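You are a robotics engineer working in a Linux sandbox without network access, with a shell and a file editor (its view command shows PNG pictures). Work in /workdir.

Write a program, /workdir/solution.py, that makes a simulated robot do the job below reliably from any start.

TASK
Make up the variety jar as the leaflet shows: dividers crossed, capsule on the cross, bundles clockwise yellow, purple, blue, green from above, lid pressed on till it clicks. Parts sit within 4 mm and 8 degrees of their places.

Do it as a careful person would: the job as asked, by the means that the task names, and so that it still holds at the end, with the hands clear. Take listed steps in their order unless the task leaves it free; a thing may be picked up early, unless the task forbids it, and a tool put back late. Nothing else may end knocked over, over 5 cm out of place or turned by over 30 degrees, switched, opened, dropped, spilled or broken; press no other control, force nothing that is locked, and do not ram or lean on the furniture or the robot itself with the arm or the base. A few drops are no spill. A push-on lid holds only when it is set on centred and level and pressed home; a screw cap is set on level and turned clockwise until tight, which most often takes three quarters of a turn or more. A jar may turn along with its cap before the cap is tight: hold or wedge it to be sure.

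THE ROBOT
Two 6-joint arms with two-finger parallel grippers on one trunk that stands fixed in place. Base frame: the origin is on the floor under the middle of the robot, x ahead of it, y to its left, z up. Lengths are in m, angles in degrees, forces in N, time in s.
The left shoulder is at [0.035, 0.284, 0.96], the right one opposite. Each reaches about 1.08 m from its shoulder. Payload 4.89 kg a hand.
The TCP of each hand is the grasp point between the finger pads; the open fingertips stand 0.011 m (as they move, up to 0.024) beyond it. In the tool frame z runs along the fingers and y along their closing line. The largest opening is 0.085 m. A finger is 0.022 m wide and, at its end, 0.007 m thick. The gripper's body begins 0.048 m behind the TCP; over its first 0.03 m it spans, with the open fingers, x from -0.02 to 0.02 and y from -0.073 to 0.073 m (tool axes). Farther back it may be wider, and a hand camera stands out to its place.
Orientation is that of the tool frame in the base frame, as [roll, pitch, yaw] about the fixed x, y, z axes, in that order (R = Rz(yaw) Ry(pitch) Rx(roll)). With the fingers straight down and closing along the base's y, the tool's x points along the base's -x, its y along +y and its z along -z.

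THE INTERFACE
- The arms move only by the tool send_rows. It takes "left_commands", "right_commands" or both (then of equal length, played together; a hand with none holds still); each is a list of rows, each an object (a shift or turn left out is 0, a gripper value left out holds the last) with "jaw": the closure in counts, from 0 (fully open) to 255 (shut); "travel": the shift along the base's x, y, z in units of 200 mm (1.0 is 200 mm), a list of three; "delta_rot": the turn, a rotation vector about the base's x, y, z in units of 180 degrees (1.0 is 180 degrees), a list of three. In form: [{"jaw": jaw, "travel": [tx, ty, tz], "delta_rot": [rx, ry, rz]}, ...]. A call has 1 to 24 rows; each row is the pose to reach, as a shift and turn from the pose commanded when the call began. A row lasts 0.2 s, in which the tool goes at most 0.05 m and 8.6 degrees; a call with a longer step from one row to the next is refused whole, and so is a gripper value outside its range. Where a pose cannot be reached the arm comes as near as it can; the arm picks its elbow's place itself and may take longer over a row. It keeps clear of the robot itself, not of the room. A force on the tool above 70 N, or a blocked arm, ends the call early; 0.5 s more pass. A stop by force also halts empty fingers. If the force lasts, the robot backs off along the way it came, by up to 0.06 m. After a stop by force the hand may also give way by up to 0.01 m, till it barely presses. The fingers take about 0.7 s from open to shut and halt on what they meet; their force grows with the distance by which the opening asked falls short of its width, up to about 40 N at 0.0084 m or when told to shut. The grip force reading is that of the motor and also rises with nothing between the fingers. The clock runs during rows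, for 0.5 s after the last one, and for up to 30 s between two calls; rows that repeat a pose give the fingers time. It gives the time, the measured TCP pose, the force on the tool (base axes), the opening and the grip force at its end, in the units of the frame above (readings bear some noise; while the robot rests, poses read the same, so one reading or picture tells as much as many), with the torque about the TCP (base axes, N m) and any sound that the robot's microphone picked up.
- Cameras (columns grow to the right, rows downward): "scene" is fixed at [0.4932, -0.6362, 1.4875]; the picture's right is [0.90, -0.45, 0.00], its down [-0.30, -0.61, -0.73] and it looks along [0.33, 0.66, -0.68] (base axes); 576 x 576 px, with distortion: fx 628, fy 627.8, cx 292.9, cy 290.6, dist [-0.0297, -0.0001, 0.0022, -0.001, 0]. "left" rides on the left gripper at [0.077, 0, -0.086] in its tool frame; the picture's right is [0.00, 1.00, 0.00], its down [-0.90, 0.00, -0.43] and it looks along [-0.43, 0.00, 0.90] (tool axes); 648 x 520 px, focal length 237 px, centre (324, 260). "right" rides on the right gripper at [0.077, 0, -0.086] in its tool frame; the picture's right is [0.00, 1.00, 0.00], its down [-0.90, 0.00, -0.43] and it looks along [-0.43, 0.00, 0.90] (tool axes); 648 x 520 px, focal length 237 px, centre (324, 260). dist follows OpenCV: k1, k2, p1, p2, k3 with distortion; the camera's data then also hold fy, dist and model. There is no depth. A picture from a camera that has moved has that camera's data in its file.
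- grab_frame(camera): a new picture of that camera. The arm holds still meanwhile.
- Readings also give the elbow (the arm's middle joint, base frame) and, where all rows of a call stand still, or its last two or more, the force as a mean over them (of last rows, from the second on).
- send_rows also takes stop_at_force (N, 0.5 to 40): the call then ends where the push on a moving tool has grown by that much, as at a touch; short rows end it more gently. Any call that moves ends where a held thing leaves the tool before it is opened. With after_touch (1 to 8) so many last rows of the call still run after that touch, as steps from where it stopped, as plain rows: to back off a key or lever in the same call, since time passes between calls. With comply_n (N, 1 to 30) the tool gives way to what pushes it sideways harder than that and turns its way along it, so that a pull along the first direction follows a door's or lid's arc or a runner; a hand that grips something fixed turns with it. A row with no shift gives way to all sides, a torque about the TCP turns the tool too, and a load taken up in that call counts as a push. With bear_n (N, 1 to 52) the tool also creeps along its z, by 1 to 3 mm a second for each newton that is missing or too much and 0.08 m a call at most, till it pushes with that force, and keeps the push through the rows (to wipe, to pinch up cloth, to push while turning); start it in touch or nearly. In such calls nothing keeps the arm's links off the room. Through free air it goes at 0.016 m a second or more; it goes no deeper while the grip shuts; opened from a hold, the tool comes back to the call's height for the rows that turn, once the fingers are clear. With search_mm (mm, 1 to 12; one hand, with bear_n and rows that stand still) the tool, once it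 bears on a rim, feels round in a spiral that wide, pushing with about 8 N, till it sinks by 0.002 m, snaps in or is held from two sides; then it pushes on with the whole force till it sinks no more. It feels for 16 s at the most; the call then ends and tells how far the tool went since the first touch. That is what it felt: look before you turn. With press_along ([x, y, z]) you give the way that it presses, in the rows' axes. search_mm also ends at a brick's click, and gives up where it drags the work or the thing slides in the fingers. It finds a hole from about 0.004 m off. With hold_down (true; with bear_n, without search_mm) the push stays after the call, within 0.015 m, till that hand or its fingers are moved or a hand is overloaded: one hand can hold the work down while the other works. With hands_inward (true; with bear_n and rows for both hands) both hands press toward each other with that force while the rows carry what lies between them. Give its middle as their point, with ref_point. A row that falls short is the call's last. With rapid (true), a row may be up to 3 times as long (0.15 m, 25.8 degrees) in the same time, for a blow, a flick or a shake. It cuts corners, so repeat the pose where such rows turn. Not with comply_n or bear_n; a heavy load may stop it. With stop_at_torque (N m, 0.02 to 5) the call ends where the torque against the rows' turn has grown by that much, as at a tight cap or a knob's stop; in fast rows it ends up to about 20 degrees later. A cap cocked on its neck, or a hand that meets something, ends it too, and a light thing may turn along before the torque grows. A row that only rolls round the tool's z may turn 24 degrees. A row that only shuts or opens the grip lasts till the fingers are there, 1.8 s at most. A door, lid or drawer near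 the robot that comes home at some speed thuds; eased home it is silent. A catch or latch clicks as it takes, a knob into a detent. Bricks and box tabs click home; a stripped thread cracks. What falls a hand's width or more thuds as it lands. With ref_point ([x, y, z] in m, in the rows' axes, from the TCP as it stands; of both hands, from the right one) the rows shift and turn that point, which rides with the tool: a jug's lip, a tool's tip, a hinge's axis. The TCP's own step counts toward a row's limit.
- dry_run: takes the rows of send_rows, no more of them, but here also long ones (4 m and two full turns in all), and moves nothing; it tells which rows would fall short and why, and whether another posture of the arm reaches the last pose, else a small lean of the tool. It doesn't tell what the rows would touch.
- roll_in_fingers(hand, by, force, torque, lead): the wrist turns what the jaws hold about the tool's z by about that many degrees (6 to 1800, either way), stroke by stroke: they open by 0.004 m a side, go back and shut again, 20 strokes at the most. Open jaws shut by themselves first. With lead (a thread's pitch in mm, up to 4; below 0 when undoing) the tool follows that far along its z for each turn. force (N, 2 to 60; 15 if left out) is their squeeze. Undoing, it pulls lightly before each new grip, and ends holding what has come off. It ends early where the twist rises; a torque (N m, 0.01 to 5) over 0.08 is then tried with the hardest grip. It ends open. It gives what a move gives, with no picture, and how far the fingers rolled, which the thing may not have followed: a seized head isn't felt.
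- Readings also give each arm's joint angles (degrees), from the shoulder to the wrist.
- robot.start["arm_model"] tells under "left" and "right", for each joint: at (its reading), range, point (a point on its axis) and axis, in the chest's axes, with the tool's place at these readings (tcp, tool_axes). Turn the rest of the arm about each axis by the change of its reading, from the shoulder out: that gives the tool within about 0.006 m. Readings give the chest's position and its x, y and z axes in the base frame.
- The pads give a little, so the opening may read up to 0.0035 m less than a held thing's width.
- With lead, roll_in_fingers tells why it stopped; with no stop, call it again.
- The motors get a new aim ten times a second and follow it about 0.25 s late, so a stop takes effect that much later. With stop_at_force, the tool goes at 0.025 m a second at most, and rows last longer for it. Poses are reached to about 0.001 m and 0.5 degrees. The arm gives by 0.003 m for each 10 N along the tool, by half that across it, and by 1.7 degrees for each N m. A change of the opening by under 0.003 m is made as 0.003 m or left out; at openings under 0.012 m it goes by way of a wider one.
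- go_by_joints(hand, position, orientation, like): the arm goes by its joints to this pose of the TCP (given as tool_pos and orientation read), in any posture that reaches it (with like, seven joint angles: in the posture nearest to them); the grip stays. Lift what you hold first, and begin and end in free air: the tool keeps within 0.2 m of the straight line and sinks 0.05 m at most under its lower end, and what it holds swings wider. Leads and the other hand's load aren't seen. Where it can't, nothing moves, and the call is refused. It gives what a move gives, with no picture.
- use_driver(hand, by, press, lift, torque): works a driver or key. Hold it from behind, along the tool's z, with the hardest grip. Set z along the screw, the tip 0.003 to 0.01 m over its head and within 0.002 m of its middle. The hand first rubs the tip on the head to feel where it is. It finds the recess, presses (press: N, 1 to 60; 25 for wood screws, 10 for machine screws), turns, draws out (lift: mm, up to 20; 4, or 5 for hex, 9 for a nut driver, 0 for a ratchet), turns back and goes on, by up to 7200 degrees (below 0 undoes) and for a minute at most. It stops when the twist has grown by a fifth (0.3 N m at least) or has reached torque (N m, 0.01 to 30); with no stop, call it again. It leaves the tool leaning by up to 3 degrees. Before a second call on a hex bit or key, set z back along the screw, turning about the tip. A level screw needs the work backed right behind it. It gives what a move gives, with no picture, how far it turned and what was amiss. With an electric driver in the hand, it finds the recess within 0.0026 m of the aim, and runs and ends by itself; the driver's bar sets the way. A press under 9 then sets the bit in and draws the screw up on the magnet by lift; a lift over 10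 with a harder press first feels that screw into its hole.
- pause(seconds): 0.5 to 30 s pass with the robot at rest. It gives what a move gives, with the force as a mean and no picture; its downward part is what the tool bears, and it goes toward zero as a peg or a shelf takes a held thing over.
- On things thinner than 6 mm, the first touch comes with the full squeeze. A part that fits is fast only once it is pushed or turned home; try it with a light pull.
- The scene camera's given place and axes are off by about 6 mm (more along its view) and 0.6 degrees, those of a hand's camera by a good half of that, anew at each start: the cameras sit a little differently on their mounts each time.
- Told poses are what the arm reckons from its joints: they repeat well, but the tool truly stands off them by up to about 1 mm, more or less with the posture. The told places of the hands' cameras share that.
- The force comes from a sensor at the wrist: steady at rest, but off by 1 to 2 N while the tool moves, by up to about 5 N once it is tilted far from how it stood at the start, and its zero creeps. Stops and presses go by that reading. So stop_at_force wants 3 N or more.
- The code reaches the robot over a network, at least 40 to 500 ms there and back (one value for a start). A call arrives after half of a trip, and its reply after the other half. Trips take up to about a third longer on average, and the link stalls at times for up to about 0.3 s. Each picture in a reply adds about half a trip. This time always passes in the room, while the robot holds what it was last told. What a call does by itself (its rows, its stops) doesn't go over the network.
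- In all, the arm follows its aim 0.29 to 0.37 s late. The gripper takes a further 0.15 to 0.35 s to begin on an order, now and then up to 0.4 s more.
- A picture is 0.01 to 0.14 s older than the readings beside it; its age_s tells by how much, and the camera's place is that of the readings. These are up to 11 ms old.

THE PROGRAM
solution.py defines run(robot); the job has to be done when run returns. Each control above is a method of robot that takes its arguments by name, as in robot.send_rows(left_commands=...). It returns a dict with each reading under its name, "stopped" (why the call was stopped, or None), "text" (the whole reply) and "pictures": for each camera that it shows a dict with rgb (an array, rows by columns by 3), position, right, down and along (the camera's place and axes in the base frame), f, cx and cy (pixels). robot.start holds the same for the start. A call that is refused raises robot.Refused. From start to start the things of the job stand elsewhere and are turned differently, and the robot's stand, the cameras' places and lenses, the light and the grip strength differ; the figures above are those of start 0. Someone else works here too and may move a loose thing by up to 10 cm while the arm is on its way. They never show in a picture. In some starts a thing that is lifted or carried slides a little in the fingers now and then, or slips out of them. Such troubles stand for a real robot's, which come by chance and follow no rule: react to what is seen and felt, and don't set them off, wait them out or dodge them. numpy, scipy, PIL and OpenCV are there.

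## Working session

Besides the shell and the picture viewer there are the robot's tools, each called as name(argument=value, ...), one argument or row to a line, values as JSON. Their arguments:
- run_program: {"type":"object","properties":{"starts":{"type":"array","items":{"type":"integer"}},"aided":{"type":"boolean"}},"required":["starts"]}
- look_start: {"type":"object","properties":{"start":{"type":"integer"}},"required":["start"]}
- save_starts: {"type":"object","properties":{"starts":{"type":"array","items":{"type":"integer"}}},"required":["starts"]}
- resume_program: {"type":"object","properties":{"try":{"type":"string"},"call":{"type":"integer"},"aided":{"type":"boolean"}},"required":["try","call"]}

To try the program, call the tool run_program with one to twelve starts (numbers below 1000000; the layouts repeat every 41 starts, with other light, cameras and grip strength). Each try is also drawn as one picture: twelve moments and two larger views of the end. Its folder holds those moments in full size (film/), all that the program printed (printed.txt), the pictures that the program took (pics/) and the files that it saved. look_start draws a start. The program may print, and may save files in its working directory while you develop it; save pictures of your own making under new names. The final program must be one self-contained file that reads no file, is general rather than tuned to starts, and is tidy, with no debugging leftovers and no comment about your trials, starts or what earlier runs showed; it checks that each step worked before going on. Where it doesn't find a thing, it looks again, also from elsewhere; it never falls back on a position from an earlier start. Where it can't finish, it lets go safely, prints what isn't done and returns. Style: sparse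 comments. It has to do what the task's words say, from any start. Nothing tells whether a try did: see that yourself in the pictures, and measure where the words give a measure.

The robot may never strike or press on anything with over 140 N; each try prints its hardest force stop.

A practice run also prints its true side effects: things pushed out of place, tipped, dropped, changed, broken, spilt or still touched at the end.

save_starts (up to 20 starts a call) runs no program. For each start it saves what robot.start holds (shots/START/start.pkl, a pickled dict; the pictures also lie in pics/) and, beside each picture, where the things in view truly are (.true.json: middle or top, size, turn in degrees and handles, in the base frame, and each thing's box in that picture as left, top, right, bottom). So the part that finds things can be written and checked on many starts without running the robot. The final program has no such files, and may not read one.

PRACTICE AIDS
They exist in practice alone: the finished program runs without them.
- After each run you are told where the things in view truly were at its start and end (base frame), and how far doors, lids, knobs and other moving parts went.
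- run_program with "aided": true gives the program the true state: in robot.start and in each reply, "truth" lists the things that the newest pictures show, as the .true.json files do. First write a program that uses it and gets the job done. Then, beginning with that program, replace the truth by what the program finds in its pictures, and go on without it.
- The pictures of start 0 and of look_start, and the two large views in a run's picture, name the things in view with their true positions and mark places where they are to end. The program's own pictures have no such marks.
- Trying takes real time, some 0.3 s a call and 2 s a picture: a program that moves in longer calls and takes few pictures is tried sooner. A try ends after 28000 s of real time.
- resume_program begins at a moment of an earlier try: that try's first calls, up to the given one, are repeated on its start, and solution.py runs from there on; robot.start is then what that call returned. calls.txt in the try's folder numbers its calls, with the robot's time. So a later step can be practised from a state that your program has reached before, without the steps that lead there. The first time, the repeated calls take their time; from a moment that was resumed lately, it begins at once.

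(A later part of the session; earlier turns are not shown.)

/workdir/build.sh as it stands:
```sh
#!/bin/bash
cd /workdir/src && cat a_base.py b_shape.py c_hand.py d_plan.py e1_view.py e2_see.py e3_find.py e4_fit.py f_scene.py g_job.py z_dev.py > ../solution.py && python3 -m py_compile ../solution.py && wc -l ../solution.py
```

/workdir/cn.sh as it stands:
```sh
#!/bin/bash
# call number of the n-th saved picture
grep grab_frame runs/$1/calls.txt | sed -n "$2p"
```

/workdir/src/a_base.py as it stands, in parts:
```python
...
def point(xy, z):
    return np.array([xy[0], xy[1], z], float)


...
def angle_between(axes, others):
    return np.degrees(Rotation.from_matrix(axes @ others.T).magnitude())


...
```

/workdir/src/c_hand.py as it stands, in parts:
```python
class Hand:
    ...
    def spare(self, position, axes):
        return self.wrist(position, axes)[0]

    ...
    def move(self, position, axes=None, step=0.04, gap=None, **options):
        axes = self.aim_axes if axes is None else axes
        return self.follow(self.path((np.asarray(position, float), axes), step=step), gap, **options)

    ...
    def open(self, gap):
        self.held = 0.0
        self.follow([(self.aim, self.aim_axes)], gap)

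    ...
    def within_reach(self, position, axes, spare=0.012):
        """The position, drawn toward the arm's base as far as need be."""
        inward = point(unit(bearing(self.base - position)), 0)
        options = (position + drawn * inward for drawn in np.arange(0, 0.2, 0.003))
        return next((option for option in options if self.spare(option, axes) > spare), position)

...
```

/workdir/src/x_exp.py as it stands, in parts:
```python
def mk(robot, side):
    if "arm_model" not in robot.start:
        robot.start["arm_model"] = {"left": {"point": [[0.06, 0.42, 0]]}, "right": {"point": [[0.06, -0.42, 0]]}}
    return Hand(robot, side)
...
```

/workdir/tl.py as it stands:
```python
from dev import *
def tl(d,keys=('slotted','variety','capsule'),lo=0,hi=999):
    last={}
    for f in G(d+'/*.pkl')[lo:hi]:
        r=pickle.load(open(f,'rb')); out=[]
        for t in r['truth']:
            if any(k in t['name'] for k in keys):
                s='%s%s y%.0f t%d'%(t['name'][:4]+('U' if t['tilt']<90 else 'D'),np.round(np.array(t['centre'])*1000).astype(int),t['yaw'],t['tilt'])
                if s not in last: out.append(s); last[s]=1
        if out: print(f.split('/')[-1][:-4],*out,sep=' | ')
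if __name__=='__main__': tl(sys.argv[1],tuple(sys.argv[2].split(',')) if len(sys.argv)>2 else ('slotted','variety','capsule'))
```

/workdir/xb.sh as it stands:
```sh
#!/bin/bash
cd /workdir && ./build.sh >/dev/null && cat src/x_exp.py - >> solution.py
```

run_program(
  starts=[59,60,87,88,89,90,91,92,93,94,95,96],
  aided=true,
)

```text
start 59: the program ran to its end; ended at 654 s after 307 calls; force stops 0; side effects: none; picture: runs/060_start59/film.png
truly, at the start (base frame, m): slotted divider middle [0.832, 0.222, 0.798], turned -52.0 degrees; slotted divider middle [0.879, 0.258, 0.798], turned -52.0 degrees; drying capsule middle [0.689, 0.141, 0.752], turned 50.0 degrees; small bundle middle [0.869, -0.319, 0.799], turned -105.0 degrees; small bundle middle [0.778, -0.23, 0.799], turned -93.0 degrees; small bundle middle [0.779, -0.32, 0.799], turned -81.0 degrees; small bundle middle [0.868, -0.229, 0.799], turned -69.0 degrees; knobbed copper lid middle [0.903, 0.538, 0.757], turned -112.0 degrees; variety jar middle [0.825, 0.08, 0.817], turned -90.0 degrees
truly, at the end (base frame, m): slotted divider middle [0.824, 0.079, 0.8], turned 90.0 degrees; slotted divider middle [0.824, 0.08, 0.8], turned 1.0 degrees; small bundle middle [0.802, 0.103, 0.805], turned -97.0 degrees; small bundle middle [0.801, 0.058, 0.805], turned -94.0 degrees; small bundle middle [0.845, 0.057, 0.805], turned -45.0 degrees; small bundle middle [0.846, 0.102, 0.805], turned -30.0 degrees; knobbed copper lid middle [0.824, 0.08, 0.894], turned -115.0 degrees
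mesh 3; peck 0 [0. 0.] slide 2 sunk 11.0; walk [-22.194  19.194] [0.  2.4] 13.1; 1.2; lid no [0. 0.] -5.5 [-0.4 -0.1 14. ]; -5.3; lid no [-1.5  0. ] -13.7 [-0.4  0.1 14.7]; lid: the arm fell short
1.1; lid no [0. 0.] -6.4 [-1.4  0.6 13.5]; -6.3; lid [-1.5  0. ] 24 -14.7; lid: no grasp reaches it
lid: no grasp reaches it
lid: no grasp reaches it
lid: no grasp reaches it
lid: no grasp reaches it
lid: no grasp reaches it
Stopped (too many attempts). Not done: lid

start 60: the program ran to its end; ended at 584 s after 264 calls; force stops 0; side effects: none; picture: runs/060_start60/film.png
truly, at the start (base frame, m): slotted divider middle [0.832, 0.372, 0.798], turned -111.0 degrees; slotted divider middle [0.888, 0.351, 0.798], turned -111.0 degrees; drying capsule middle [0.914, 0.074, 0.752], turned 32.0 degrees; small bundle middle [0.935, -0.319, 0.799], turned -73.0 degrees; small bundle middle [0.811, -0.291, 0.799], turned -61.0 degrees; small bundle middle [0.859, -0.367, 0.799], turned -49.0 degrees; small bundle middle [0.887, -0.243, 0.799], turned -37.0 degrees; knobbed copper lid middle [0.694, 0.284, 0.757], turned 155.0 degrees; divider stand middle [0.86, 0.361, 0.755], turned -111.0 degrees; variety jar middle [0.825, 0.08, 0.817], turned -90.0 degrees
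truly, at the end (base frame, m): slotted divider middle [0.825, 0.08, 0.8], turned -90.0 degrees; slotted divider middle [0.825, 0.08, 0.8], turned 180.0 degrees; small bundle middle [0.803, 0.103, 0.805], turned -62.0 degrees; small bundle middle [0.803, 0.056, 0.805], turned -54.0 degrees; small bundle middle [0.847, 0.058, 0.805], turned -21.0 degrees; small bundle middle [0.847, 0.102, 0.805], turned 12.0 degrees; knobbed copper lid middle [0.824, 0.08, 0.894], turned 155.0 degrees
mesh 4; left -20 5 29 0.0075 0.0185; peck 0 [0. 0.] slide 1 sunk 10.1; walk [24.736 20.386] [-2.1  1.2] 13.1; 1.1; lid [0. 0.] 14 -2.2;

start 87: the program ran to its end; ended at 537 s after 273 calls; force stops 0; side effects: none; picture: runs/060_start87/film.png
truly, at the start (base frame, m): slotted divider middle [0.696, 0.285, 0.798], turned -86.0 degrees; slotted divider middle [0.756, 0.289, 0.798], turned -86.0 degrees; drying capsule middle [0.724, 0.158, 0.752], turned 40.0 degrees; small bundle middle [0.808, -0.409, 0.799], turned -104.0 degrees; small bundle middle [0.716, -0.321, 0.799], turned -92.0 degrees; small bundle middle [0.718, -0.411, 0.799], turned -80.0 degrees; small bundle middle [0.806, -0.319, 0.799], turned -68.0 degrees; knobbed copper lid middle [0.705, 0.542, 0.757], turned 148.0 degrees; divider stand middle [0.726, 0.287, 0.755], turned -86.0 degrees; variety jar middle [0.775, 0.03, 0.817], turned -90.0 degrees
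truly, at the end (base frame, m): slotted divider middle [0.776, 0.032, 0.8], turned 91.0 degrees; slotted divider middle [0.776, 0.032, 0.8], turned 0.0 degrees; small bundle middle [0.753, 0.053, 0.805], turned -98.0 degrees; small bundle middle [0.754, 0.008, 0.805], turned -93.0 degrees; small bundle middle [0.798, 0.009, 0.805], turned -76.0 degrees; knobbed copper lid middle [0.775, 0.031, 0.894], turned 148.0 degrees
mesh 4; capsule: it has moved
peck 0 [0. 0.] slide 1 sunk 10.1; 1.2; lid [0. 0.] 14 0.0;

start 88: the program ran to its end; ended at 516 s after 258 calls; force stops 0; side effects: none; picture: runs/060_start88/film.png
truly, at the start (base frame, m): slotted divider middle [0.68, 0.395, 0.798], turned -77.0 degrees; slotted divider middle [0.738, 0.409, 0.798], turned -77.0 degrees; drying capsule middle [0.856, 0.176, 0.752], turned -79.0 degrees; small bundle middle [0.8, -0.221, 0.799], turned -140.0 degrees; small bundle middle [0.778, -0.096, 0.799], turned -128.0 degrees; small bundle middle [0.726, -0.17, 0.799], turned -116.0 degrees; small bundle middle [0.851, -0.147, 0.799], turned -104.0 degrees; knobbed copper lid middle [0.707, 0.574, 0.757], turned 168.0 degrees; divider stand middle [0.709, 0.402, 0.755], turned -77.0 degrees; bundle tray middle [0.789, -0.159, 0.748], turned -125.0 degrees; variety jar middle [0.775, 0.13, 0.817], turned -90.0 degrees
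truly, at the end (base frame, m): slotted divider middle [0.775, 0.127, 0.8], turned 90.0 degrees; slotted divider middle [0.775, 0.128, 0.8], turned 0.0 degrees; small bundle middle [0.752, 0.15, 0.805], turned -112.0 degrees; small bundle middle [0.753, 0.105, 0.805], turned -121.0 degrees; small bundle middle [0.797, 0.105, 0.805], turned -117.0 degrees; knobbed copper lid middle [0.775, 0.128, 0.894], turned 168.0 degrees; divider stand middle [0.703, 0.4, 0.755], turned -77.0 degrees
mesh 5; peck 0 [-1.1  0. ] slide 0 sunk 9.4; 1.4; lid [0. 0.] 14 -0.1;

start 89: the program ran to its end; ended at 595 s after 269 calls; force stops 0; side effects: none; picture: runs/060_start89/film.png
truly, at the start (base frame, m): slotted divider middle [0.644, 0.191, 0.798], turned -81.0 degrees; slotted divider middle [0.703, 0.201, 0.798], turned -81.0 degrees; drying capsule middle [0.822, 0.018, 0.752], turned 58.0 degrees; small bundle middle [0.758, -0.349, 0.799], turned -137.0 degrees; small bundle middle [0.73, -0.225, 0.799], turned -125.0 degrees; small bundle middle [0.682, -0.301, 0.799], turned -113.0 degrees; small bundle middle [0.806, -0.273, 0.799], turned -101.0 degrees; knobbed copper lid middle [0.936, 0.346, 0.757], turned 93.0 degrees; bundle tray middle [0.744, -0.287, 0.748], turned -122.0 degrees; divider stand middle [0.674, 0.196, 0.755], turned -81.0 degrees; variety jar middle [0.775, -0.07, 0.817], turned -90.0 degrees
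truly, at the end (base frame, m): slotted divider middle [0.774, -0.07, 0.8], turned 90.0 degrees; slotted divider middle [0.775, -0.071, 0.8], turned 0.0 degrees; small bundle middle [0.753, -0.048, 0.805], turned -146.0 degrees; small bundle middle [0.752, -0.093, 0.805], turned -119.0 degrees; small bundle middle [0.797, -0.093, 0.805], turned -114.0 degrees; knobbed copper lid middle [0.774, -0.071, 0.894], turned 93.0 degrees
mesh 4; peck 0 [0. 0.] slide 1 sunk 10.4; 1.4; lid [0. 0.] 14 0.1;

start 90: the program ran to its end; ended at 511 s after 250 calls; force stops 0; side effects: none; picture: runs/060_start90/film.png
truly, at the start (base frame, m): slotted divider middle [0.774, 0.302, 0.798], turned -88.0 degrees; slotted divider middle [0.834, 0.305, 0.798], turned -88.0 degrees; drying capsule middle [0.702, -0.038, 0.752], turned -155.0 degrees; small bundle middle [0.75, -0.27, 0.799], turned -98.0 degrees; small bundle middle [0.651, -0.191, 0.799], turned -86.0 degrees; small bundle middle [0.661, -0.28, 0.799], turned -74.0 degrees; small bundle middle [0.74, -0.18, 0.799], turned -62.0 degrees; knobbed copper lid middle [0.668, 0.331, 0.757], turned 90.0 degrees; bundle tray middle [0.701, -0.23, 0.748], turned -83.0 degrees; variety jar middle [0.775, 0.08, 0.817], turned -90.0 degrees
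truly, at the end (base frame, m): slotted divider middle [0.776, 0.08, 0.8], turned 90.0 degrees; slotted divider middle [0.776, 0.08, 0.8], turned 0.0 degrees; small bundle middle [0.753, 0.102, 0.805], turned -74.0 degrees; small bundle middle [0.753, 0.058, 0.805], turned -85.0 degrees; small bundle middle [0.796, 0.058, 0.805], turned -101.0 degrees; small bundle middle [0.798, 0.103, 0.805], turned -37.0 degrees; knobbed copper lid middle [0.775, 0.08, 0.894], turned 90.0 degrees
mesh 4; peck 0 [0. 0.] slide 2 sunk 11.1; 1.1; lid [0. 0.] 14 0.0;

start 91: the program ran to its end; ended at 472 s after 243 calls; force stops 0; side effects: none; picture: runs/060_start91/film.png
truly, at the start (base frame, m): slotted divider middle [0.905, 0.154, 0.798], turned -79.0 degrees; slotted divider middle [0.964, 0.165, 0.798], turned -79.0 degrees; drying capsule middle [0.819, 0.252, 0.752], turned 138.0 degrees; small bundle middle [0.95, -0.41, 0.799], turned -97.0 degrees; small bundle middle [0.849, -0.334, 0.799], turned -85.0 degrees; small bundle middle [0.861, -0.423, 0.799], turned -73.0 degrees; small bundle middle [0.938, -0.321, 0.799], turned -61.0 degrees; knobbed copper lid middle [0.967, 0.442, 0.757], turned -169.0 degrees; divider stand middle [0.934, 0.159, 0.755], turned -79.0 degrees; variety jar middle [0.875, -0.02, 0.817], turned -90.0 degrees
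truly, at the end (base frame, m): slotted divider middle [0.876, -0.022, 0.8], turned -91.0 degrees; slotted divider middle [0.876, -0.022, 0.8], turned -3.0 degrees; small bundle middle [0.854, 0.002, 0.805], turned -72.0 degrees; small bundle middle [0.854, -0.043, 0.805], turned -83.0 degrees; small bundle middle [0.899, -0.043, 0.805], turned -66.0 degrees; knobbed copper lid middle [0.875, -0.02, 0.894], turned -169.0 degrees
mesh 3; peck 0 [0. 0.] slide 0 sunk 9.7; walk [24.882 18.997] [-2.1  2.1] -inf; walk [24.598 18.872] [-1.8  2.4] -inf; walk [24.861 18.923] [-2.1  2.4] -inf; walk [24.817 19.031] [-2.1  2.4] -inf; 1.1; lid [0. 0.] 14 0.1;

start 92: the program ran to its end; ended at 515 s after 250 calls; force stops 0; side effects: none; picture: runs/060_start92/film.png
truly, at the start (base frame, m): slotted divider middle [0.839, 0.229, 0.798], turned -88.0 degrees; slotted divider middle [0.899, 0.231, 0.798], turned -88.0 degrees; drying capsule middle [0.669, 0.161, 0.752], turned -50.0 degrees; small bundle middle [0.804, -0.206, 0.799], turned -84.0 degrees; small bundle middle [0.687, -0.155, 0.799], turned -72.0 degrees; small bundle middle [0.72, -0.239, 0.799], turned -60.0 degrees; small bundle middle [0.771, -0.123, 0.799], turned -48.0 degrees; knobbed copper lid middle [0.695, 0.426, 0.757], turned -132.0 degrees; bundle tray middle [0.746, -0.181, 0.748], turned -69.0 degrees; variety jar middle [0.775, 0.08, 0.817], turned -90.0 degrees; divider stand middle [0.869, 0.23, 0.755], turned -88.0 degrees
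truly, at the end (base frame, m): slotted divider middle [0.776, 0.081, 0.8], turned 90.0 degrees; slotted divider middle [0.776, 0.081, 0.8], turned 1.0 degrees; small bundle middle [0.753, 0.102, 0.805], turned -45.0 degrees; small bundle middle [0.754, 0.059, 0.805], turned -83.0 degrees; small bundle middle [0.798, 0.06, 0.805], turned -38.0 degrees; knobbed copper lid middle [0.775, 0.081, 0.894], turned -132.0 degrees
mesh 5; peck 0 [0. 0.] slide 1 sunk 10.2; 1.2; lid [0. 0.] 14 -0.1;

start 93: the program ran to its end; ended at 573 s after 263 calls; force stops 0; side effects: none; picture: runs/060_start93/film.png
truly, at the start (base frame, m): slotted divider middle [0.812, 0.202, 0.798], turned -78.0 degrees; slotted divider middle [0.87, 0.214, 0.798], turned -78.0 degrees; drying capsule middle [0.88, -0.022, 0.752], turned 135.0 degrees; small bundle middle [0.773, -0.306, 0.799], turned -101.0 degrees; small bundle middle [0.677, -0.222, 0.799], turned -89.0 degrees; small bundle middle [0.683, -0.312, 0.799], turned -77.0 degrees; small bundle middle [0.767, -0.216, 0.799], turned -65.0 degrees; knobbed copper lid middle [0.761, 0.369, 0.757], turned 121.0 degrees; bundle tray middle [0.725, -0.264, 0.748], turned -86.0 degrees; variety jar middle [0.775, -0.02, 0.817], turned -90.0 degrees; divider stand middle [0.841, 0.208, 0.755], turned -78.0 degrees
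truly, at the end (base frame, m): slotted divider middle [0.774, -0.021, 0.8], turned 90.0 degrees; slotted divider middle [0.774, -0.021, 0.8], turned 0.0 degrees; small bundle middle [0.751, 0.002, 0.805], turned -101.0 degrees; small bundle middle [0.752, -0.043, 0.805], turned -89.0 degrees; small bundle middle [0.797, -0.043, 0.805], turned -49.0 degrees; knobbed copper lid middle [0.775, -0.02, 0.894], turned 121.0 degrees
mesh 3; right 30 5 -15 0.0075 0.0181; peck 0 [0. 0.] slide 1 sunk 10.5; 2.4; lid [0. 0.] 14 1.5;

start 94: the program ran to its end; ended at 592 s after 253 calls; force stops 0; side effects: none; picture: runs/060_start94/film.png
truly, at the start (base frame, m): slotted divider middle [0.8, 0.306, 0.798], turned -109.0 degrees; slotted divider middle [0.857, 0.287, 0.798], turned -109.0 degrees; drying capsule middle [0.625, -0.041, 0.752], turned 65.0 degrees; small bundle middle [0.931, -0.342, 0.799], turned -102.0 degrees; small bundle middle [0.837, -0.257, 0.799], turned -90.0 degrees; small bundle middle [0.841, -0.347, 0.799], turned -78.0 degrees; small bundle middle [0.927, -0.252, 0.799], turned -66.0 degrees; knobbed copper lid middle [0.871, 0.468, 0.757], turned 141.0 degrees; variety jar middle [0.775, 0.03, 0.817], turned -90.0 degrees; divider stand middle [0.829, 0.297, 0.755], turned -109.0 degrees
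truly, at the end (base frame, m): slotted divider middle [0.776, 0.03, 0.8], turned -90.0 degrees; slotted divider middle [0.777, 0.03, 0.8], turned -180.0 degrees; small bundle middle [0.754, 0.051, 0.805], turned -100.0 degrees; small bundle middle [0.754, 0.007, 0.805], turned -90.0 degrees; small bundle middle [0.798, 0.007, 0.805], turned -79.0 degrees; knobbed copper lid middle [0.775, 0.029, 0.894], turned 141.0 degrees
mesh 9; peck 0 [0. 0.] slide 1 sunk 10.9; 1.1; lid [0. 0.] 14 0.1;

start 95: the program ran to its end; ended at 457 s after 253 calls; force stops 0; side effects: none; picture: runs/060_start95/film.png
truly, at the start (base frame, m): slotted divider middle [0.652, 0.091, 0.798], turned -83.0 degrees; slotted divider middle [0.711, 0.098, 0.798], turned -83.0 degrees; drying capsule middle [0.904, -0.182, 0.752], turned -94.0 degrees; small bundle middle [0.83, -0.452, 0.799], turned -99.0 degrees; small bundle middle [0.732, -0.372, 0.799], turned -87.0 degrees; small bundle middle [0.741, -0.461, 0.799], turned -75.0 degrees; small bundle middle [0.821, -0.363, 0.799], turned -63.0 degrees; knobbed copper lid middle [0.944, 0.347, 0.757], turned -96.0 degrees; bundle tray middle [0.781, -0.412, 0.748], turned -84.0 degrees; divider stand middle [0.681, 0.094, 0.755], turned -83.0 degrees
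truly, at the end (base frame, m): slotted divider middle [0.777, -0.071, 0.8], turned 89.0 degrees; slotted divider middle [0.777, -0.071, 0.8], turned 0.0 degrees; small bundle middle [0.755, -0.048, 0.805], turned -101.0 degrees; small bundle middle [0.754, -0.094, 0.805], turned -86.0 degrees; small bundle middle [0.798, -0.093, 0.805], turned -81.0 degrees; knobbed copper lid middle [0.775, -0.071, 0.894], turned -98.0 degrees
mesh 3; peck 0 [0. 0.] slide 2 sunk 11.1; 2.7; lid [0. 0.] 24 -2.8; lid: no grasp reaches it
lid: no grasp reaches it
lid: no grasp reaches it
lid: no grasp reaches it
lid: no grasp reaches it
lid: no grasp reaches it
lid: no grasp reaches it
Stopped (too many attempts). Not done: lid

start 96: the program ran to its end; ended at 513 s after 258 calls; force stops 0; side effects: none; picture: runs/060_start96/film.png
truly, at the start (base frame, m): slotted divider middle [0.825, 0.218, 0.798], turned -114.0 degrees; slotted divider middle [0.88, 0.194, 0.798], turned -114.0 degrees; drying capsule middle [0.735, 0.057, 0.752], turned 149.0 degrees; small bundle middle [0.796, -0.379, 0.799], turned -119.0 degrees; small bundle middle [0.731, -0.27, 0.799], turned -107.0 degrees; small bundle middle [0.709, -0.357, 0.799], turned -95.0 degrees; small bundle middle [0.818, -0.292, 0.799], turned -83.0 degrees; knobbed copper lid middle [0.804, 0.395, 0.757], turned -125.0 degrees; divider stand middle [0.852, 0.206, 0.755], turned -114.0 degrees; variety jar middle [0.825, -0.02, 0.817], turned -90.0 degrees; bundle tray middle [0.764, -0.325, 0.748], turned -104.0 degrees
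truly, at the end (base frame, m): slotted divider middle [0.825, -0.02, 0.8], turned -91.0 degrees; slotted divider middle [0.825, -0.02, 0.8], turned 179.0 degrees; small bundle middle [0.804, 0.003, 0.805], turned -125.0 degrees; small bundle middle [0.802, -0.041, 0.805], turned -104.0 degrees; small bundle middle [0.847, -0.042, 0.805], turned -82.0 degrees; knobbed copper lid middle [0.825, -0.021, 0.894], turned -125.0 degrees
mesh 4; peck 0 [0. 0.] slide 2 sunk 11.0; straighten -3.0; straighten -3.0; 1.0; lid [0. 0.] 14 -0.3;
```

```bash
cd /workdir && ls runs/060_start95/*.pkl | tail -14; ls runs/060_start59/*.pkl | tail -24; cat mont.py | head -30; sed -n 50,80p dev.py; cat dev2.py | head -30
```

```text
runs/060_start95/062_right_grip_yellow.pkl
runs/060_start95/063_right_over.pkl
runs/060_start95/064_right_inside.pkl
runs/060_start95/065_right_inside.pkl
runs/060_start95/066_left_inside.pkl
runs/060_start95/067_left_top_lid.pkl
runs/060_start95/068_left_pre_lid.pkl
runs/060_start95/069_left_pre_lid.pkl
runs/060_start95/070_left_grip_lid.pkl
runs/060_start95/071_left_over.pkl
runs/060_start95/072_left_survey.pkl
runs/060_start95/073_left_survey.pkl
runs/060_start95/074_right_survey.pkl
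runs/060_start95/075_right_survey.pkl
runs/060_start59/063_right_over.pkl
runs/060_start59/064_right_inside.pkl
runs/060_start59/065_left_inside.pkl
runs/060_start59/066_left_inside.pkl
runs/060_start59/067_left_top_lid.pkl
runs/060_start59/068_left_pre_lid.pkl
runs/060_start59/069_left_pre_lid.pkl
runs/060_start59/070_left_grip_lid.pkl
runs/060_start59/071_left_over.pkl
runs/060_start59/072_left_inside.pkl
runs/060_start59/073_left_survey.pkl
runs/060_start59/074_left_survey.pkl
runs/060_start59/075_right_survey.pkl
runs/060_start59/076_right_survey.pkl
runs/060_start59/077_left_inside.pkl
runs/060_start59/078_left_top_lid.pkl
runs/060_start59/079_left_pre_lid.pkl
runs/060_start59/080_left_pre_lid.pkl
runs/060_start59/081_left_grip_lid.pkl
runs/060_start59/082_left_over.pkl
runs/060_start59/083_left_survey.pkl
runs/060_start59/084_left_survey.pkl
runs/060_start59/085_right_survey.pkl
runs/060_start59/086_right_survey.pkl
import cv2,pickle,numpy as np,sys,glob
def rec(f):
    d=pickle.load(open(f,'rb'))
    if 'png' in d['pic']: d['pic']['rgb']=cv2.imdecode(d['pic']['png'],1)
    return d
def load(f):
    if f.endswith('.pkl'): return cv2.cvtColor(rec(f)['pic']['rgb'],cv2.COLOR_RGB2BGR)
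    return cv2.imread(f)
def G(p): return sorted(glob.glob('runs/'+p))
def mont(files,out='v/a.png',crop=None,z=1.,cols=2,gain=1.):
    ims=[load(f) if isinstance(f,str) else f for f in files]
    if crop: ims=[i[crop[1]:crop[3],crop[0]:crop[2]] for i in ims]
    ims=[cv2.convertScaleAbs(cv2.resize(i,None,fx=z,fy=z,interpolation=cv2.INTER_CUBIC),alpha=gain) for i in ims]
    while len(ims)%cols: ims.append(ims[0]*0)
    cv2.imwrite(out,np.vstack([np.hstack(ims[i:i+cols]) for i in range(0,len(ims),cols)]))
        q=(v.pixels(L)@M[:,:2].T+M[:,2])
        cv2.polylines(o,[np.round(q*16).astype(np.int32)],True,(0,255,0),1,cv2.LINE_AA,4)
    return o
np.set_printoptions(precision=2,suppress=True,linewidth=200)
def hull3(v,P):
    px=v.pixels(P); return P[cv2.convexHull(px.astype(np.float32),returnPoints=False)[:,0]]
def colour(v,t):
    return max(QUARTERS,key=lambda c:np.nansum(v.sample(v.mask(c),rings((.007,.76),(.007,.83),(.007,.84))+point(t['centre'],0))))
def target(v):
    name=v.f.split('_')[-1][:-4]
    key={'capsule':'capsule','lid':'copper lid'}.get(name,'bundle')
    t=min([t for t in v.truth if key in t['name']],key=lambda t:np.linalg.norm(point(t['centre'],t['foot_top_z'][1])-v.tool))
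    if name in QUARTERS: name=max(QUARTERS,key=lambda c:np.nansum(v.sample(v.mask(c),rings((.007,.02),(.007,.085),(.007,.095))+point(t['centre'],t['foot_top_z'][0]))))
    return name,point(t['centre'],t['foot_top_z'][0]),t
def V(p):
    out=[]
    for f in G(p):
        r=rec(f); h=types.SimpleNamespace(side=r['side'],mount=r['mount'],table_colour=r['tc'],gap=r['gap'],position=r['p'],axes=r['R'])
        v=View(r['pic'],h); v.truth=r['truth']; v.f=f; out.append(v)
    return out
from dev import *
def NOTE(*a): print(*a)
for f in ['f_scene','g_job']: exec(open('src/'+f+'.py').read())
def job(run,start):
    st=pickle.load(open(f'shots/{start}/start.pkl','rb'))
    j=Job(types.SimpleNamespace(start=st))
    vs=V(run+'/00[1-4]*survey*'); later=V(run+'/*_cal*')
    for v in vs: v.hand.table_colour=[x for x in later if x.hand.side==v.hand.side][0].hand.table_colour
    j.leaflet=find_leaflet(vs)
    for name in LOOKS:
        m,s=vote(vs,name,TABLE_CELLS); j.tops[name]=point(m,TOPS[name])
    j.jar=j.tops.pop('jar')[:2]
    T={t['name']:t for v in vs for t in v.truth}
    j.jar=j.holder=np.array(T['variety jar']['centre'][:2]); j.tops['capsule']=point(T['drying capsule']['centre'],0.764)
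    j.stand=(np.array(T['divider stand']['centre'][:2]),T['divider stand']['yaw'])
    return j
```

```bash
cd /workdir && ls runs/060_start95 | grep -v pkl; ./cn.sh 060_start95 71; sed -n '/^23[0-9]/,$p' runs/060_start95/calls.txt | cut -c1-200 | head -30;  python3 tl.py 060_start95 lid variety | tail -8
```

```text
calls.txt
film
film.png
pics
printed.txt
solution.py
230 410.1 s grab_frame
230 410.1 s grab_frame
231 411.0 s send_rows
232 413.4 s send_rows
233 414.7 s send_rows
234 415.9 s send_rows
235 417.5 s send_rows
236 418.8 s send_rows
237 422.0 s send_rows
238 422.1 s grab_frame
239 424.8 s send_rows
240 424.8 s grab_frame
241 428.9 s send_rows
242 432.2 s send_rows
243 432.3 s grab_frame
244 435.8 s send_rows
245 435.9 s grab_frame
246 445.3 s send_rows
247 446.5 s send_rows
248 447.9 s send_rows
249 449.1 s send_rows
250 450.4 s send_rows
251 451.6 s send_rows
252 452.8 s send_rows
253 456.7 s send_rows
001_left_survey | knobU[944 347 757] y-96 t0
071_left_over | knobU[776 -71 931] y-97 t0
072_left_survey | knobU[775 -71 894] y-98 t0
```

View /workdir/runs/060_start95/film.png

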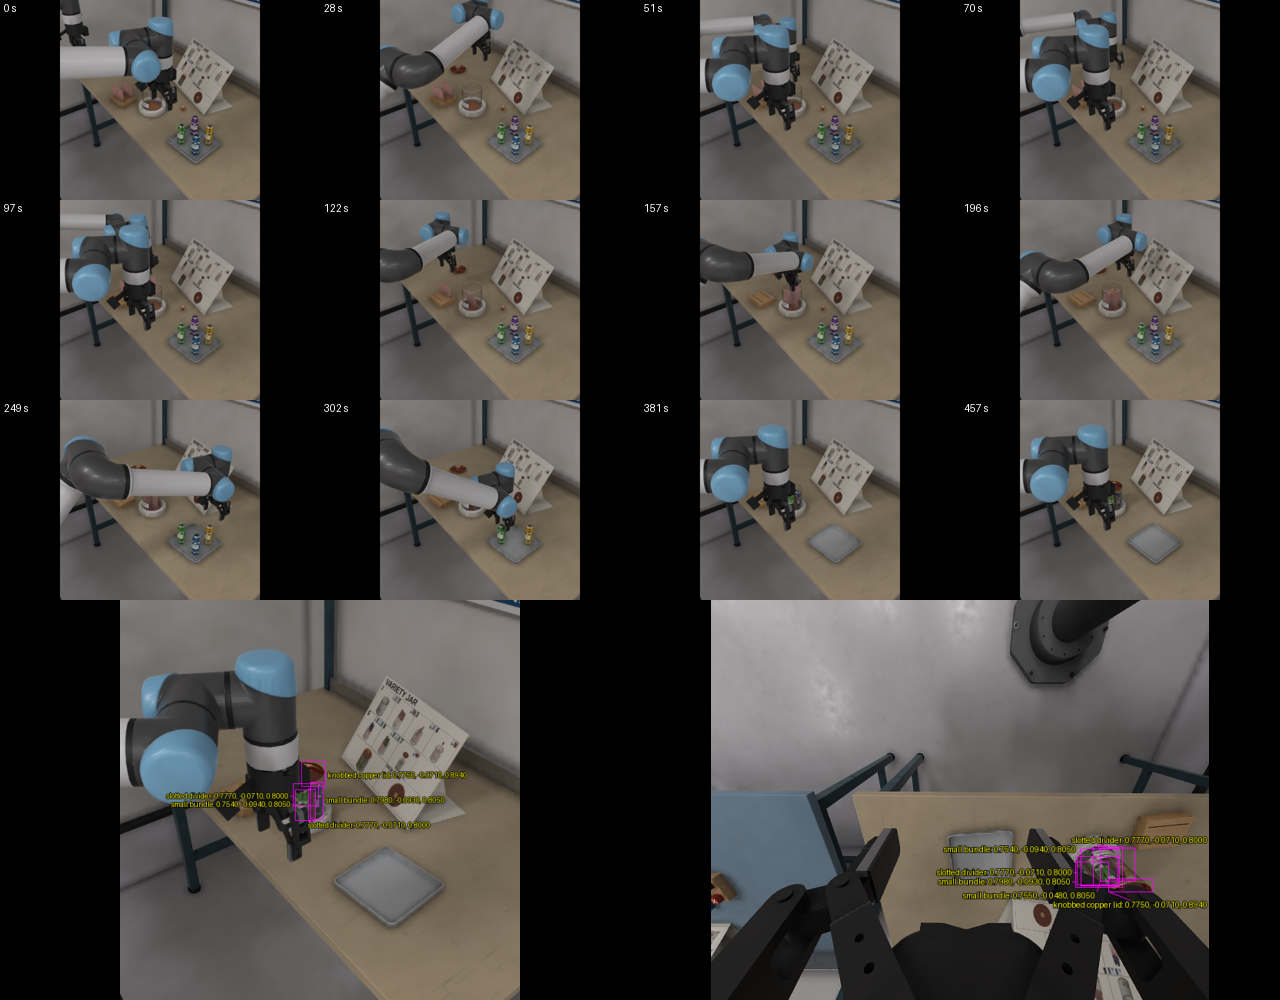

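```bash
cd /workdir && ./xb.sh <<'EOF'
def run(robot):
    print(robot.start["text"])
    h = mk(robot, "left")
    for f in (lambda: h.open(0.045), lambda: h.move(h.within_reach(point(h.aim, 0.945), h.aim_axes), step=0.015)):
        try: f()
        except Trouble as t: print("T", t)
        print(h.position, h.aim, h.force, h.gap, angle_between(h.axes, h.aim_axes), h.spare(h.position, h.axes))
EOF
```

```text
(no output)
```

resume_program(
  try="060_start95",
  call=234,
  aided=true,
)

```text
start 95: the program ran to its end; ended at 419 s after 2 calls; force stops 0; side effects: none; picture: runs/061_start95/film.png
truly, at the start (base frame, m): slotted divider middle [0.652, 0.091, 0.798], turned -83.0 degrees; slotted divider middle [0.711, 0.098, 0.798], turned -83.0 degrees; drying capsule middle [0.904, -0.182, 0.752], turned -94.0 degrees; small bundle middle [0.83, -0.452, 0.799], turned -99.0 degrees; small bundle middle [0.732, -0.372, 0.799], turned -87.0 degrees; small bundle middle [0.741, -0.461, 0.799], turned -75.0 degrees; small bundle middle [0.821, -0.363, 0.799], turned -63.0 degrees; knobbed copper lid middle [0.944, 0.347, 0.757], turned -96.0 degrees; bundle tray middle [0.781, -0.412, 0.748], turned -84.0 degrees; divider stand middle [0.681, 0.094, 0.755], turned -83.0 degrees
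truly, at the end (base frame, m): slotted divider middle [0.777, -0.071, 0.8], turned 89.0 degrees; slotted divider middle [0.777, -0.071, 0.8], turned 0.0 degrees; drying capsule middle [0.778, -0.071, 0.854], turned -91.0 degrees; small bundle middle [0.755, -0.048, 0.805], turned -101.0 degrees; small bundle middle [0.754, -0.094, 0.805], turned -86.0 degrees; small bundle middle [0.798, -0.093, 0.805], turned -81.0 degrees; small bundle middle [0.799, -0.05, 0.805], turned -34.0 degrees; knobbed copper lid middle [0.775, -0.071, 0.894], turned -98.0 degrees; variety jar middle [0.775, -0.071, 0.817], turned -90.0 degrees; divider stand middle [0.674, 0.093, 0.755], turned -83.0 degrees; leaflet middle [1.104, -0.105, 0.873], turned -103.0 degrees; bundle tray middle [0.781, -0.412, 0.748], turned -84.0 degrees
t: 415.9
left_tool_pos: [0.7752, -0.0717, 0.9141]
left_orientation: [-179.7, 0.4, -179.6]
left_force: [-2.0, 2.3, 15.2]
left_moment: [-0.02, -0.04, 0.03]
left_finger_gap: 0.0252
left_grasp_force: 21.9
left_joint angles: [25.6, 59.1, 0.0, 34.3, 93.9, 89.9, 26.0]
left_elbow: [0.3863, 0.2562, 1.1781]
right_tool_pos: [0.4496, -0.4798, 1.1]
right_orientation: [179.9, 0.2, -180.0]
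right_force: [-0.3, 0.1, 0.7]
right_moment: [-0.01, -0.06, 0.02]
right_finger_gap: 0.0851
right_grasp_force: 0.1
right_joint angles: [-28.7, -16.5, 0.0, 110.3, 94.0, 89.8, -28.7]
right_elbow: [-0.0428, -0.3561, 1.3671]
left joints allow a turn about the tool's z of: [200.0, -150.0]
chest position: [-0.0004, 0.0001, 0.96]
chest axes: [[1.0, 0.0, 0.0004], [0.0, 1.0, -0.0001], [-0.0004, 0.0001, 1.0]]
heard: snap
[ 0.775 -0.072  0.914] [ 0.775 -0.072  0.914] [-0.2  0.6 -0.1] 0.0451 0.09999999999999393 0.0367331790982971
T the arm fell short
[ 0.775 -0.072  0.936] [ 0.775 -0.072  0.936] [ 0.2  0.6 -0.7] 0.0451 0.447213413861007 0.024843658027555282
```

```bash
cd /workdir && ./xb.sh <<'EOF'
def run(robot):
    def go(*rows, **k):
        r = robot.send_rows(left_commands=list(rows), **k)
        print([l for l in r["text"].split("\n") if not l.startswith(("right", "chest", "left_j", "left_e", "left j", "left_m", "left_o"))], r["stopped"])
    print(robot.start["left_tool_pos"], robot.start["left_force"], robot.start["stopped"])
    go({"travel": [0, 0, -0.014 / 0.2]}, stop_at_force=24)
    go({"jaw": 120})
    go({})
    go({"travel": [0, 0, 0.05]}, {"travel": [0, 0, 0.1]}, {"travel": [0, 0, 0.15]})
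    go({})
EOF
```

```text
(no output)
```

resume_program(
  try="060_start95",
  call=233,
  aided=true,
)

```text
start 95: the program ran to its end; ended at 420 s after 5 calls; force stops 0; side effects: none; picture: runs/062_start95/film.png
truly, at the start (base frame, m): slotted divider middle [0.652, 0.091, 0.798], turned -83.0 degrees; slotted divider middle [0.711, 0.098, 0.798], turned -83.0 degrees; drying capsule middle [0.904, -0.182, 0.752], turned -94.0 degrees; small bundle middle [0.83, -0.452, 0.799], turned -99.0 degrees; small bundle middle [0.732, -0.372, 0.799], turned -87.0 degrees; small bundle middle [0.741, -0.461, 0.799], turned -75.0 degrees; small bundle middle [0.821, -0.363, 0.799], turned -63.0 degrees; knobbed copper lid middle [0.944, 0.347, 0.757], turned -96.0 degrees; bundle tray middle [0.781, -0.412, 0.748], turned -84.0 degrees; divider stand middle [0.681, 0.094, 0.755], turned -83.0 degrees
truly, at the end (base frame, m): slotted divider middle [0.777, -0.071, 0.8], turned 89.0 degrees; slotted divider middle [0.777, -0.071, 0.8], turned 0.0 degrees; drying capsule middle [0.778, -0.071, 0.854], turned -91.0 degrees; small bundle middle [0.755, -0.048, 0.805], turned -101.0 degrees; small bundle middle [0.754, -0.094, 0.805], turned -86.0 degrees; small bundle middle [0.798, -0.093, 0.805], turned -81.0 degrees; small bundle middle [0.799, -0.05, 0.805], turned -34.0 degrees; knobbed copper lid middle [0.775, -0.071, 0.894], turned -98.0 degrees; variety jar middle [0.775, -0.071, 0.817], turned -90.0 degrees; divider stand middle [0.674, 0.093, 0.755], turned -83.0 degrees; leaflet middle [1.104, -0.105, 0.873], turned -103.0 degrees; bundle tray middle [0.781, -0.412, 0.748], turned -84.0 degrees
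[0.7749, -0.0718, 0.9186] [-0.1, 0.6, -1.2] stopped in row 1 (left hand): the force on the tool changed by as much as was asked; the commanded pose now lies on the row's line, as far along as the tool got
['t: 415.9', 'left_tool_pos: [0.7754, -0.0715, 0.9142]', 'left_force: [-2.0, 2.3, 15.2]', 'left_finger_gap: 0.0252', 'left_grasp_force: 21.6', 'heard: snap'] None
['t: 417.5', 'left_tool_pos: [0.7753, -0.0715, 0.9143]', 'left_force: [-0.2, 0.6, -0.1]', 'left_finger_gap: 0.0451', 'left_grasp_force: 0.1'] None
['t: 418.4', 'left_tool_pos: [0.7753, -0.0715, 0.9143]', 'left_force: [-0.5, 0.3, 0.0]', 'left_finger_gap: 0.0451', 'left_grasp_force: 0.1'] None
['t: 419.6', 'left_tool_pos: [0.7751, -0.0716, 0.9347]', 'left_force: [0.1, 0.4, -1.2]', 'left_finger_gap: 0.0451', 'left_grasp_force: 0.0'] None
['t: 420.5', 'left_tool_pos: [0.7751, -0.0716, 0.9348]', 'left_force: [0.0, 0.5, -1.1]', 'left_finger_gap: 0.0451', 'left_grasp_force: 0.1'] None
```

```bash
cd /workdir && sed -n '228,236p' runs/060_start59/calls.txt; ./cn.sh 060_start59 71; ./xb.sh <<'EOF'
def run(robot):
    def go(*rows, **k):
        r = robot.send_rows(left_commands=list(rows), **k)
        print([l for l in r["text"].split("\n") if not l.startswith(("right", "chest", "left_j", "left_e", "left j", "left_m"))], r["stopped"])
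    print(robot.start["left_tool_pos"], robot.start["left_force"], robot.start["stopped"])
    go(*[{}] * 5, bear_n=16, press_along=[0, 0, -1])
    go(*[{}] * 5, bear_n=30, press_along=[0, 0, -1])
    go({"jaw": 120})
    go({"travel": [0, 0, 0.05]}, {"travel": [0, 0, 0.1]}, {"travel": [0, 0, 0.15]})
EOF
```

```text
228 480.8 s grab_frame
229 483.1 s send_rows
230 483.2 s grab_frame
231 485.6 s send_rows
232 487.0 s send_rows
233 487.2 s grab_frame
234 489.0 s send_rows
235 494.4 s send_rows
236 495.5 s send_rows
237 495.6 s grab_frame
```

```bash
cd /workdir && sed -n '237,246p' runs/060_start59/calls.txt
```

```text
237 495.6 s grab_frame
238 497.7 s send_rows
239 500.3 s send_rows
240 501.8 s send_rows
241 503.2 s send_rows
242 504.3 s send_rows
243 505.4 s send_rows
244 507.0 s send_rows
245 508.3 s send_rows
246 509.4 s send_rows
```

resume_program(
  try="060_start59",
  call=239,
  aided=true,
)

```text
start 59: the program ran to its end; ended at 508 s after 4 calls; force stops 0; side effects: none; picture: runs/063_start59/film.png
truly, at the start (base frame, m): slotted divider middle [0.832, 0.222, 0.798], turned -52.0 degrees; slotted divider middle [0.879, 0.258, 0.798], turned -52.0 degrees; drying capsule middle [0.689, 0.141, 0.752], turned 50.0 degrees; small bundle middle [0.869, -0.319, 0.799], turned -105.0 degrees; small bundle middle [0.778, -0.23, 0.799], turned -93.0 degrees; small bundle middle [0.779, -0.32, 0.799], turned -81.0 degrees; small bundle middle [0.868, -0.229, 0.799], turned -69.0 degrees; knobbed copper lid middle [0.903, 0.538, 0.757], turned -112.0 degrees; variety jar middle [0.825, 0.08, 0.817], turned -90.0 degrees
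truly, at the end (base frame, m): slotted divider middle [0.827, 0.08, 0.8], turned 90.0 degrees; slotted divider middle [0.827, 0.08, 0.8], turned 0.0 degrees; drying capsule middle [0.827, 0.08, 0.854], turned 90.0 degrees; small bundle middle [0.805, 0.103, 0.805], turned -97.0 degrees; small bundle middle [0.804, 0.059, 0.805], turned -94.0 degrees; small bundle middle [0.848, 0.057, 0.805], turned -46.0 degrees; small bundle middle [0.849, 0.102, 0.805], turned -31.0 degrees; knobbed copper lid middle [0.827, 0.081, 0.894], turned -113.0 degrees; variety jar middle [0.827, 0.081, 0.817], turned -90.0 degrees; divider stand middle [0.849, 0.235, 0.755], turned -52.0 degrees; leaflet middle [1.119, 0.062, 0.873], turned -100.0 degrees; bundle tray middle [0.824, -0.275, 0.748], turned -90.0 degrees
[0.827, 0.0806, 0.9184] [-0.5, 0.5, 1.5] stopped in row 3 (left hand): the force on the tool changed by as much as was asked; the commanded pose now lies on the row's line, as far along as the tool got
['t: 502.2', 'left_tool_pos: [0.8273, 0.0802, 0.9172]', 'left_orientation: [-179.8, 0.3, -180.0]', 'left_force: [-2.0, 1.1, 14.4]', 'left_finger_gap: 0.0257', 'left_grasp_force: 22.0'] None
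['t: 504.1', 'left_tool_pos: [0.8269, 0.0802, 0.9024]', 'left_orientation: [-179.9, 0.4, 179.9]', 'left_force: [-2.6, 0.8, 18.0]', 'left_finger_gap: 0.0251', 'left_grasp_force: 21.4', 'heard: snap'] None
['t: 506.3', 'left_tool_pos: [0.827, 0.0803, 0.9017]', 'left_orientation: [-179.9, 0.4, 179.9]', 'left_force: [-0.3, 0.0, 0.3]', 'left_finger_gap: 0.045', 'left_grasp_force: 0.1'] None
['t: 507.8', 'left_tool_pos: [0.8261, 0.0809, 0.9223]', 'left_orientation: [179.8, 0.0, 179.9]', 'left_force: [0.3, 0.2, -0.1]', 'left_finger_gap: 0.045', 'left_grasp_force: 0.0'] None
```

resume_program(
  try="060_start95",
  call=232,
  aided=true,
)

```text
start 95: the program ran to its end; ended at 420 s after 4 calls; force stops 0; side effects: none; picture: runs/064_start95/film.png
truly, at the start (base frame, m): slotted divider middle [0.652, 0.091, 0.798], turned -83.0 degrees; slotted divider middle [0.711, 0.098, 0.798], turned -83.0 degrees; drying capsule middle [0.904, -0.182, 0.752], turned -94.0 degrees; small bundle middle [0.83, -0.452, 0.799], turned -99.0 degrees; small bundle middle [0.732, -0.372, 0.799], turned -87.0 degrees; small bundle middle [0.741, -0.461, 0.799], turned -75.0 degrees; small bundle middle [0.821, -0.363, 0.799], turned -63.0 degrees; knobbed copper lid middle [0.944, 0.347, 0.757], turned -96.0 degrees; bundle tray middle [0.781, -0.412, 0.748], turned -84.0 degrees; divider stand middle [0.681, 0.094, 0.755], turned -83.0 degrees
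truly, at the end (base frame, m): slotted divider middle [0.777, -0.071, 0.8], turned 89.0 degrees; slotted divider middle [0.777, -0.071, 0.8], turned 0.0 degrees; drying capsule middle [0.777, -0.07, 0.854], turned -91.0 degrees; small bundle middle [0.755, -0.048, 0.805], turned -101.0 degrees; small bundle middle [0.754, -0.094, 0.805], turned -86.0 degrees; small bundle middle [0.798, -0.093, 0.805], turned -81.0 degrees; small bundle middle [0.799, -0.05, 0.805], turned -34.0 degrees; knobbed copper lid middle [0.775, -0.071, 0.894], turned -98.0 degrees; variety jar middle [0.775, -0.071, 0.817], turned -90.0 degrees; divider stand middle [0.674, 0.093, 0.755], turned -83.0 degrees; leaflet middle [1.104, -0.105, 0.873], turned -103.0 degrees; bundle tray middle [0.781, -0.412, 0.748], turned -84.0 degrees
[0.7748, -0.0717, 0.9197] [-0.3, 0.4, 0.2] stopped in row 3 (left hand): the force on the tool changed by as much as was asked; the commanded pose now lies on the row's line, as far along as the tool got
['t: 415.0', 'left_tool_pos: [0.7754, -0.0716, 0.9189]', 'left_orientation: [-179.7, 0.1, -179.6]', 'left_force: [-2.2, 1.8, 14.6]', 'left_finger_gap: 0.0255', 'left_grasp_force: 22.1'] None
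['t: 416.7', 'left_tool_pos: [0.7757, -0.0716, 0.9036]', 'left_orientation: [-179.7, 0.2, -179.6]', 'left_force: [0.9, 1.8, 16.2]', 'left_finger_gap: 0.0252', 'left_grasp_force: 22.0', 'heard: snap'] None
['t: 418.3', 'left_tool_pos: [0.7757, -0.0716, 0.9037]', 'left_orientation: [-179.7, 0.2, -179.6]', 'left_force: [0.2, 0.2, -0.1]', 'left_finger_gap: 0.0448', 'left_grasp_force: 0.1'] None
['t: 419.6', 'left_tool_pos: [0.7749, -0.0713, 0.9233]', 'left_orientation: [180.0, -0.2, -179.6]', 'left_force: [0.2, 0.7, -0.9]', 'left_finger_gap: 0.0448', 'left_grasp_force: 0.0'] None
```

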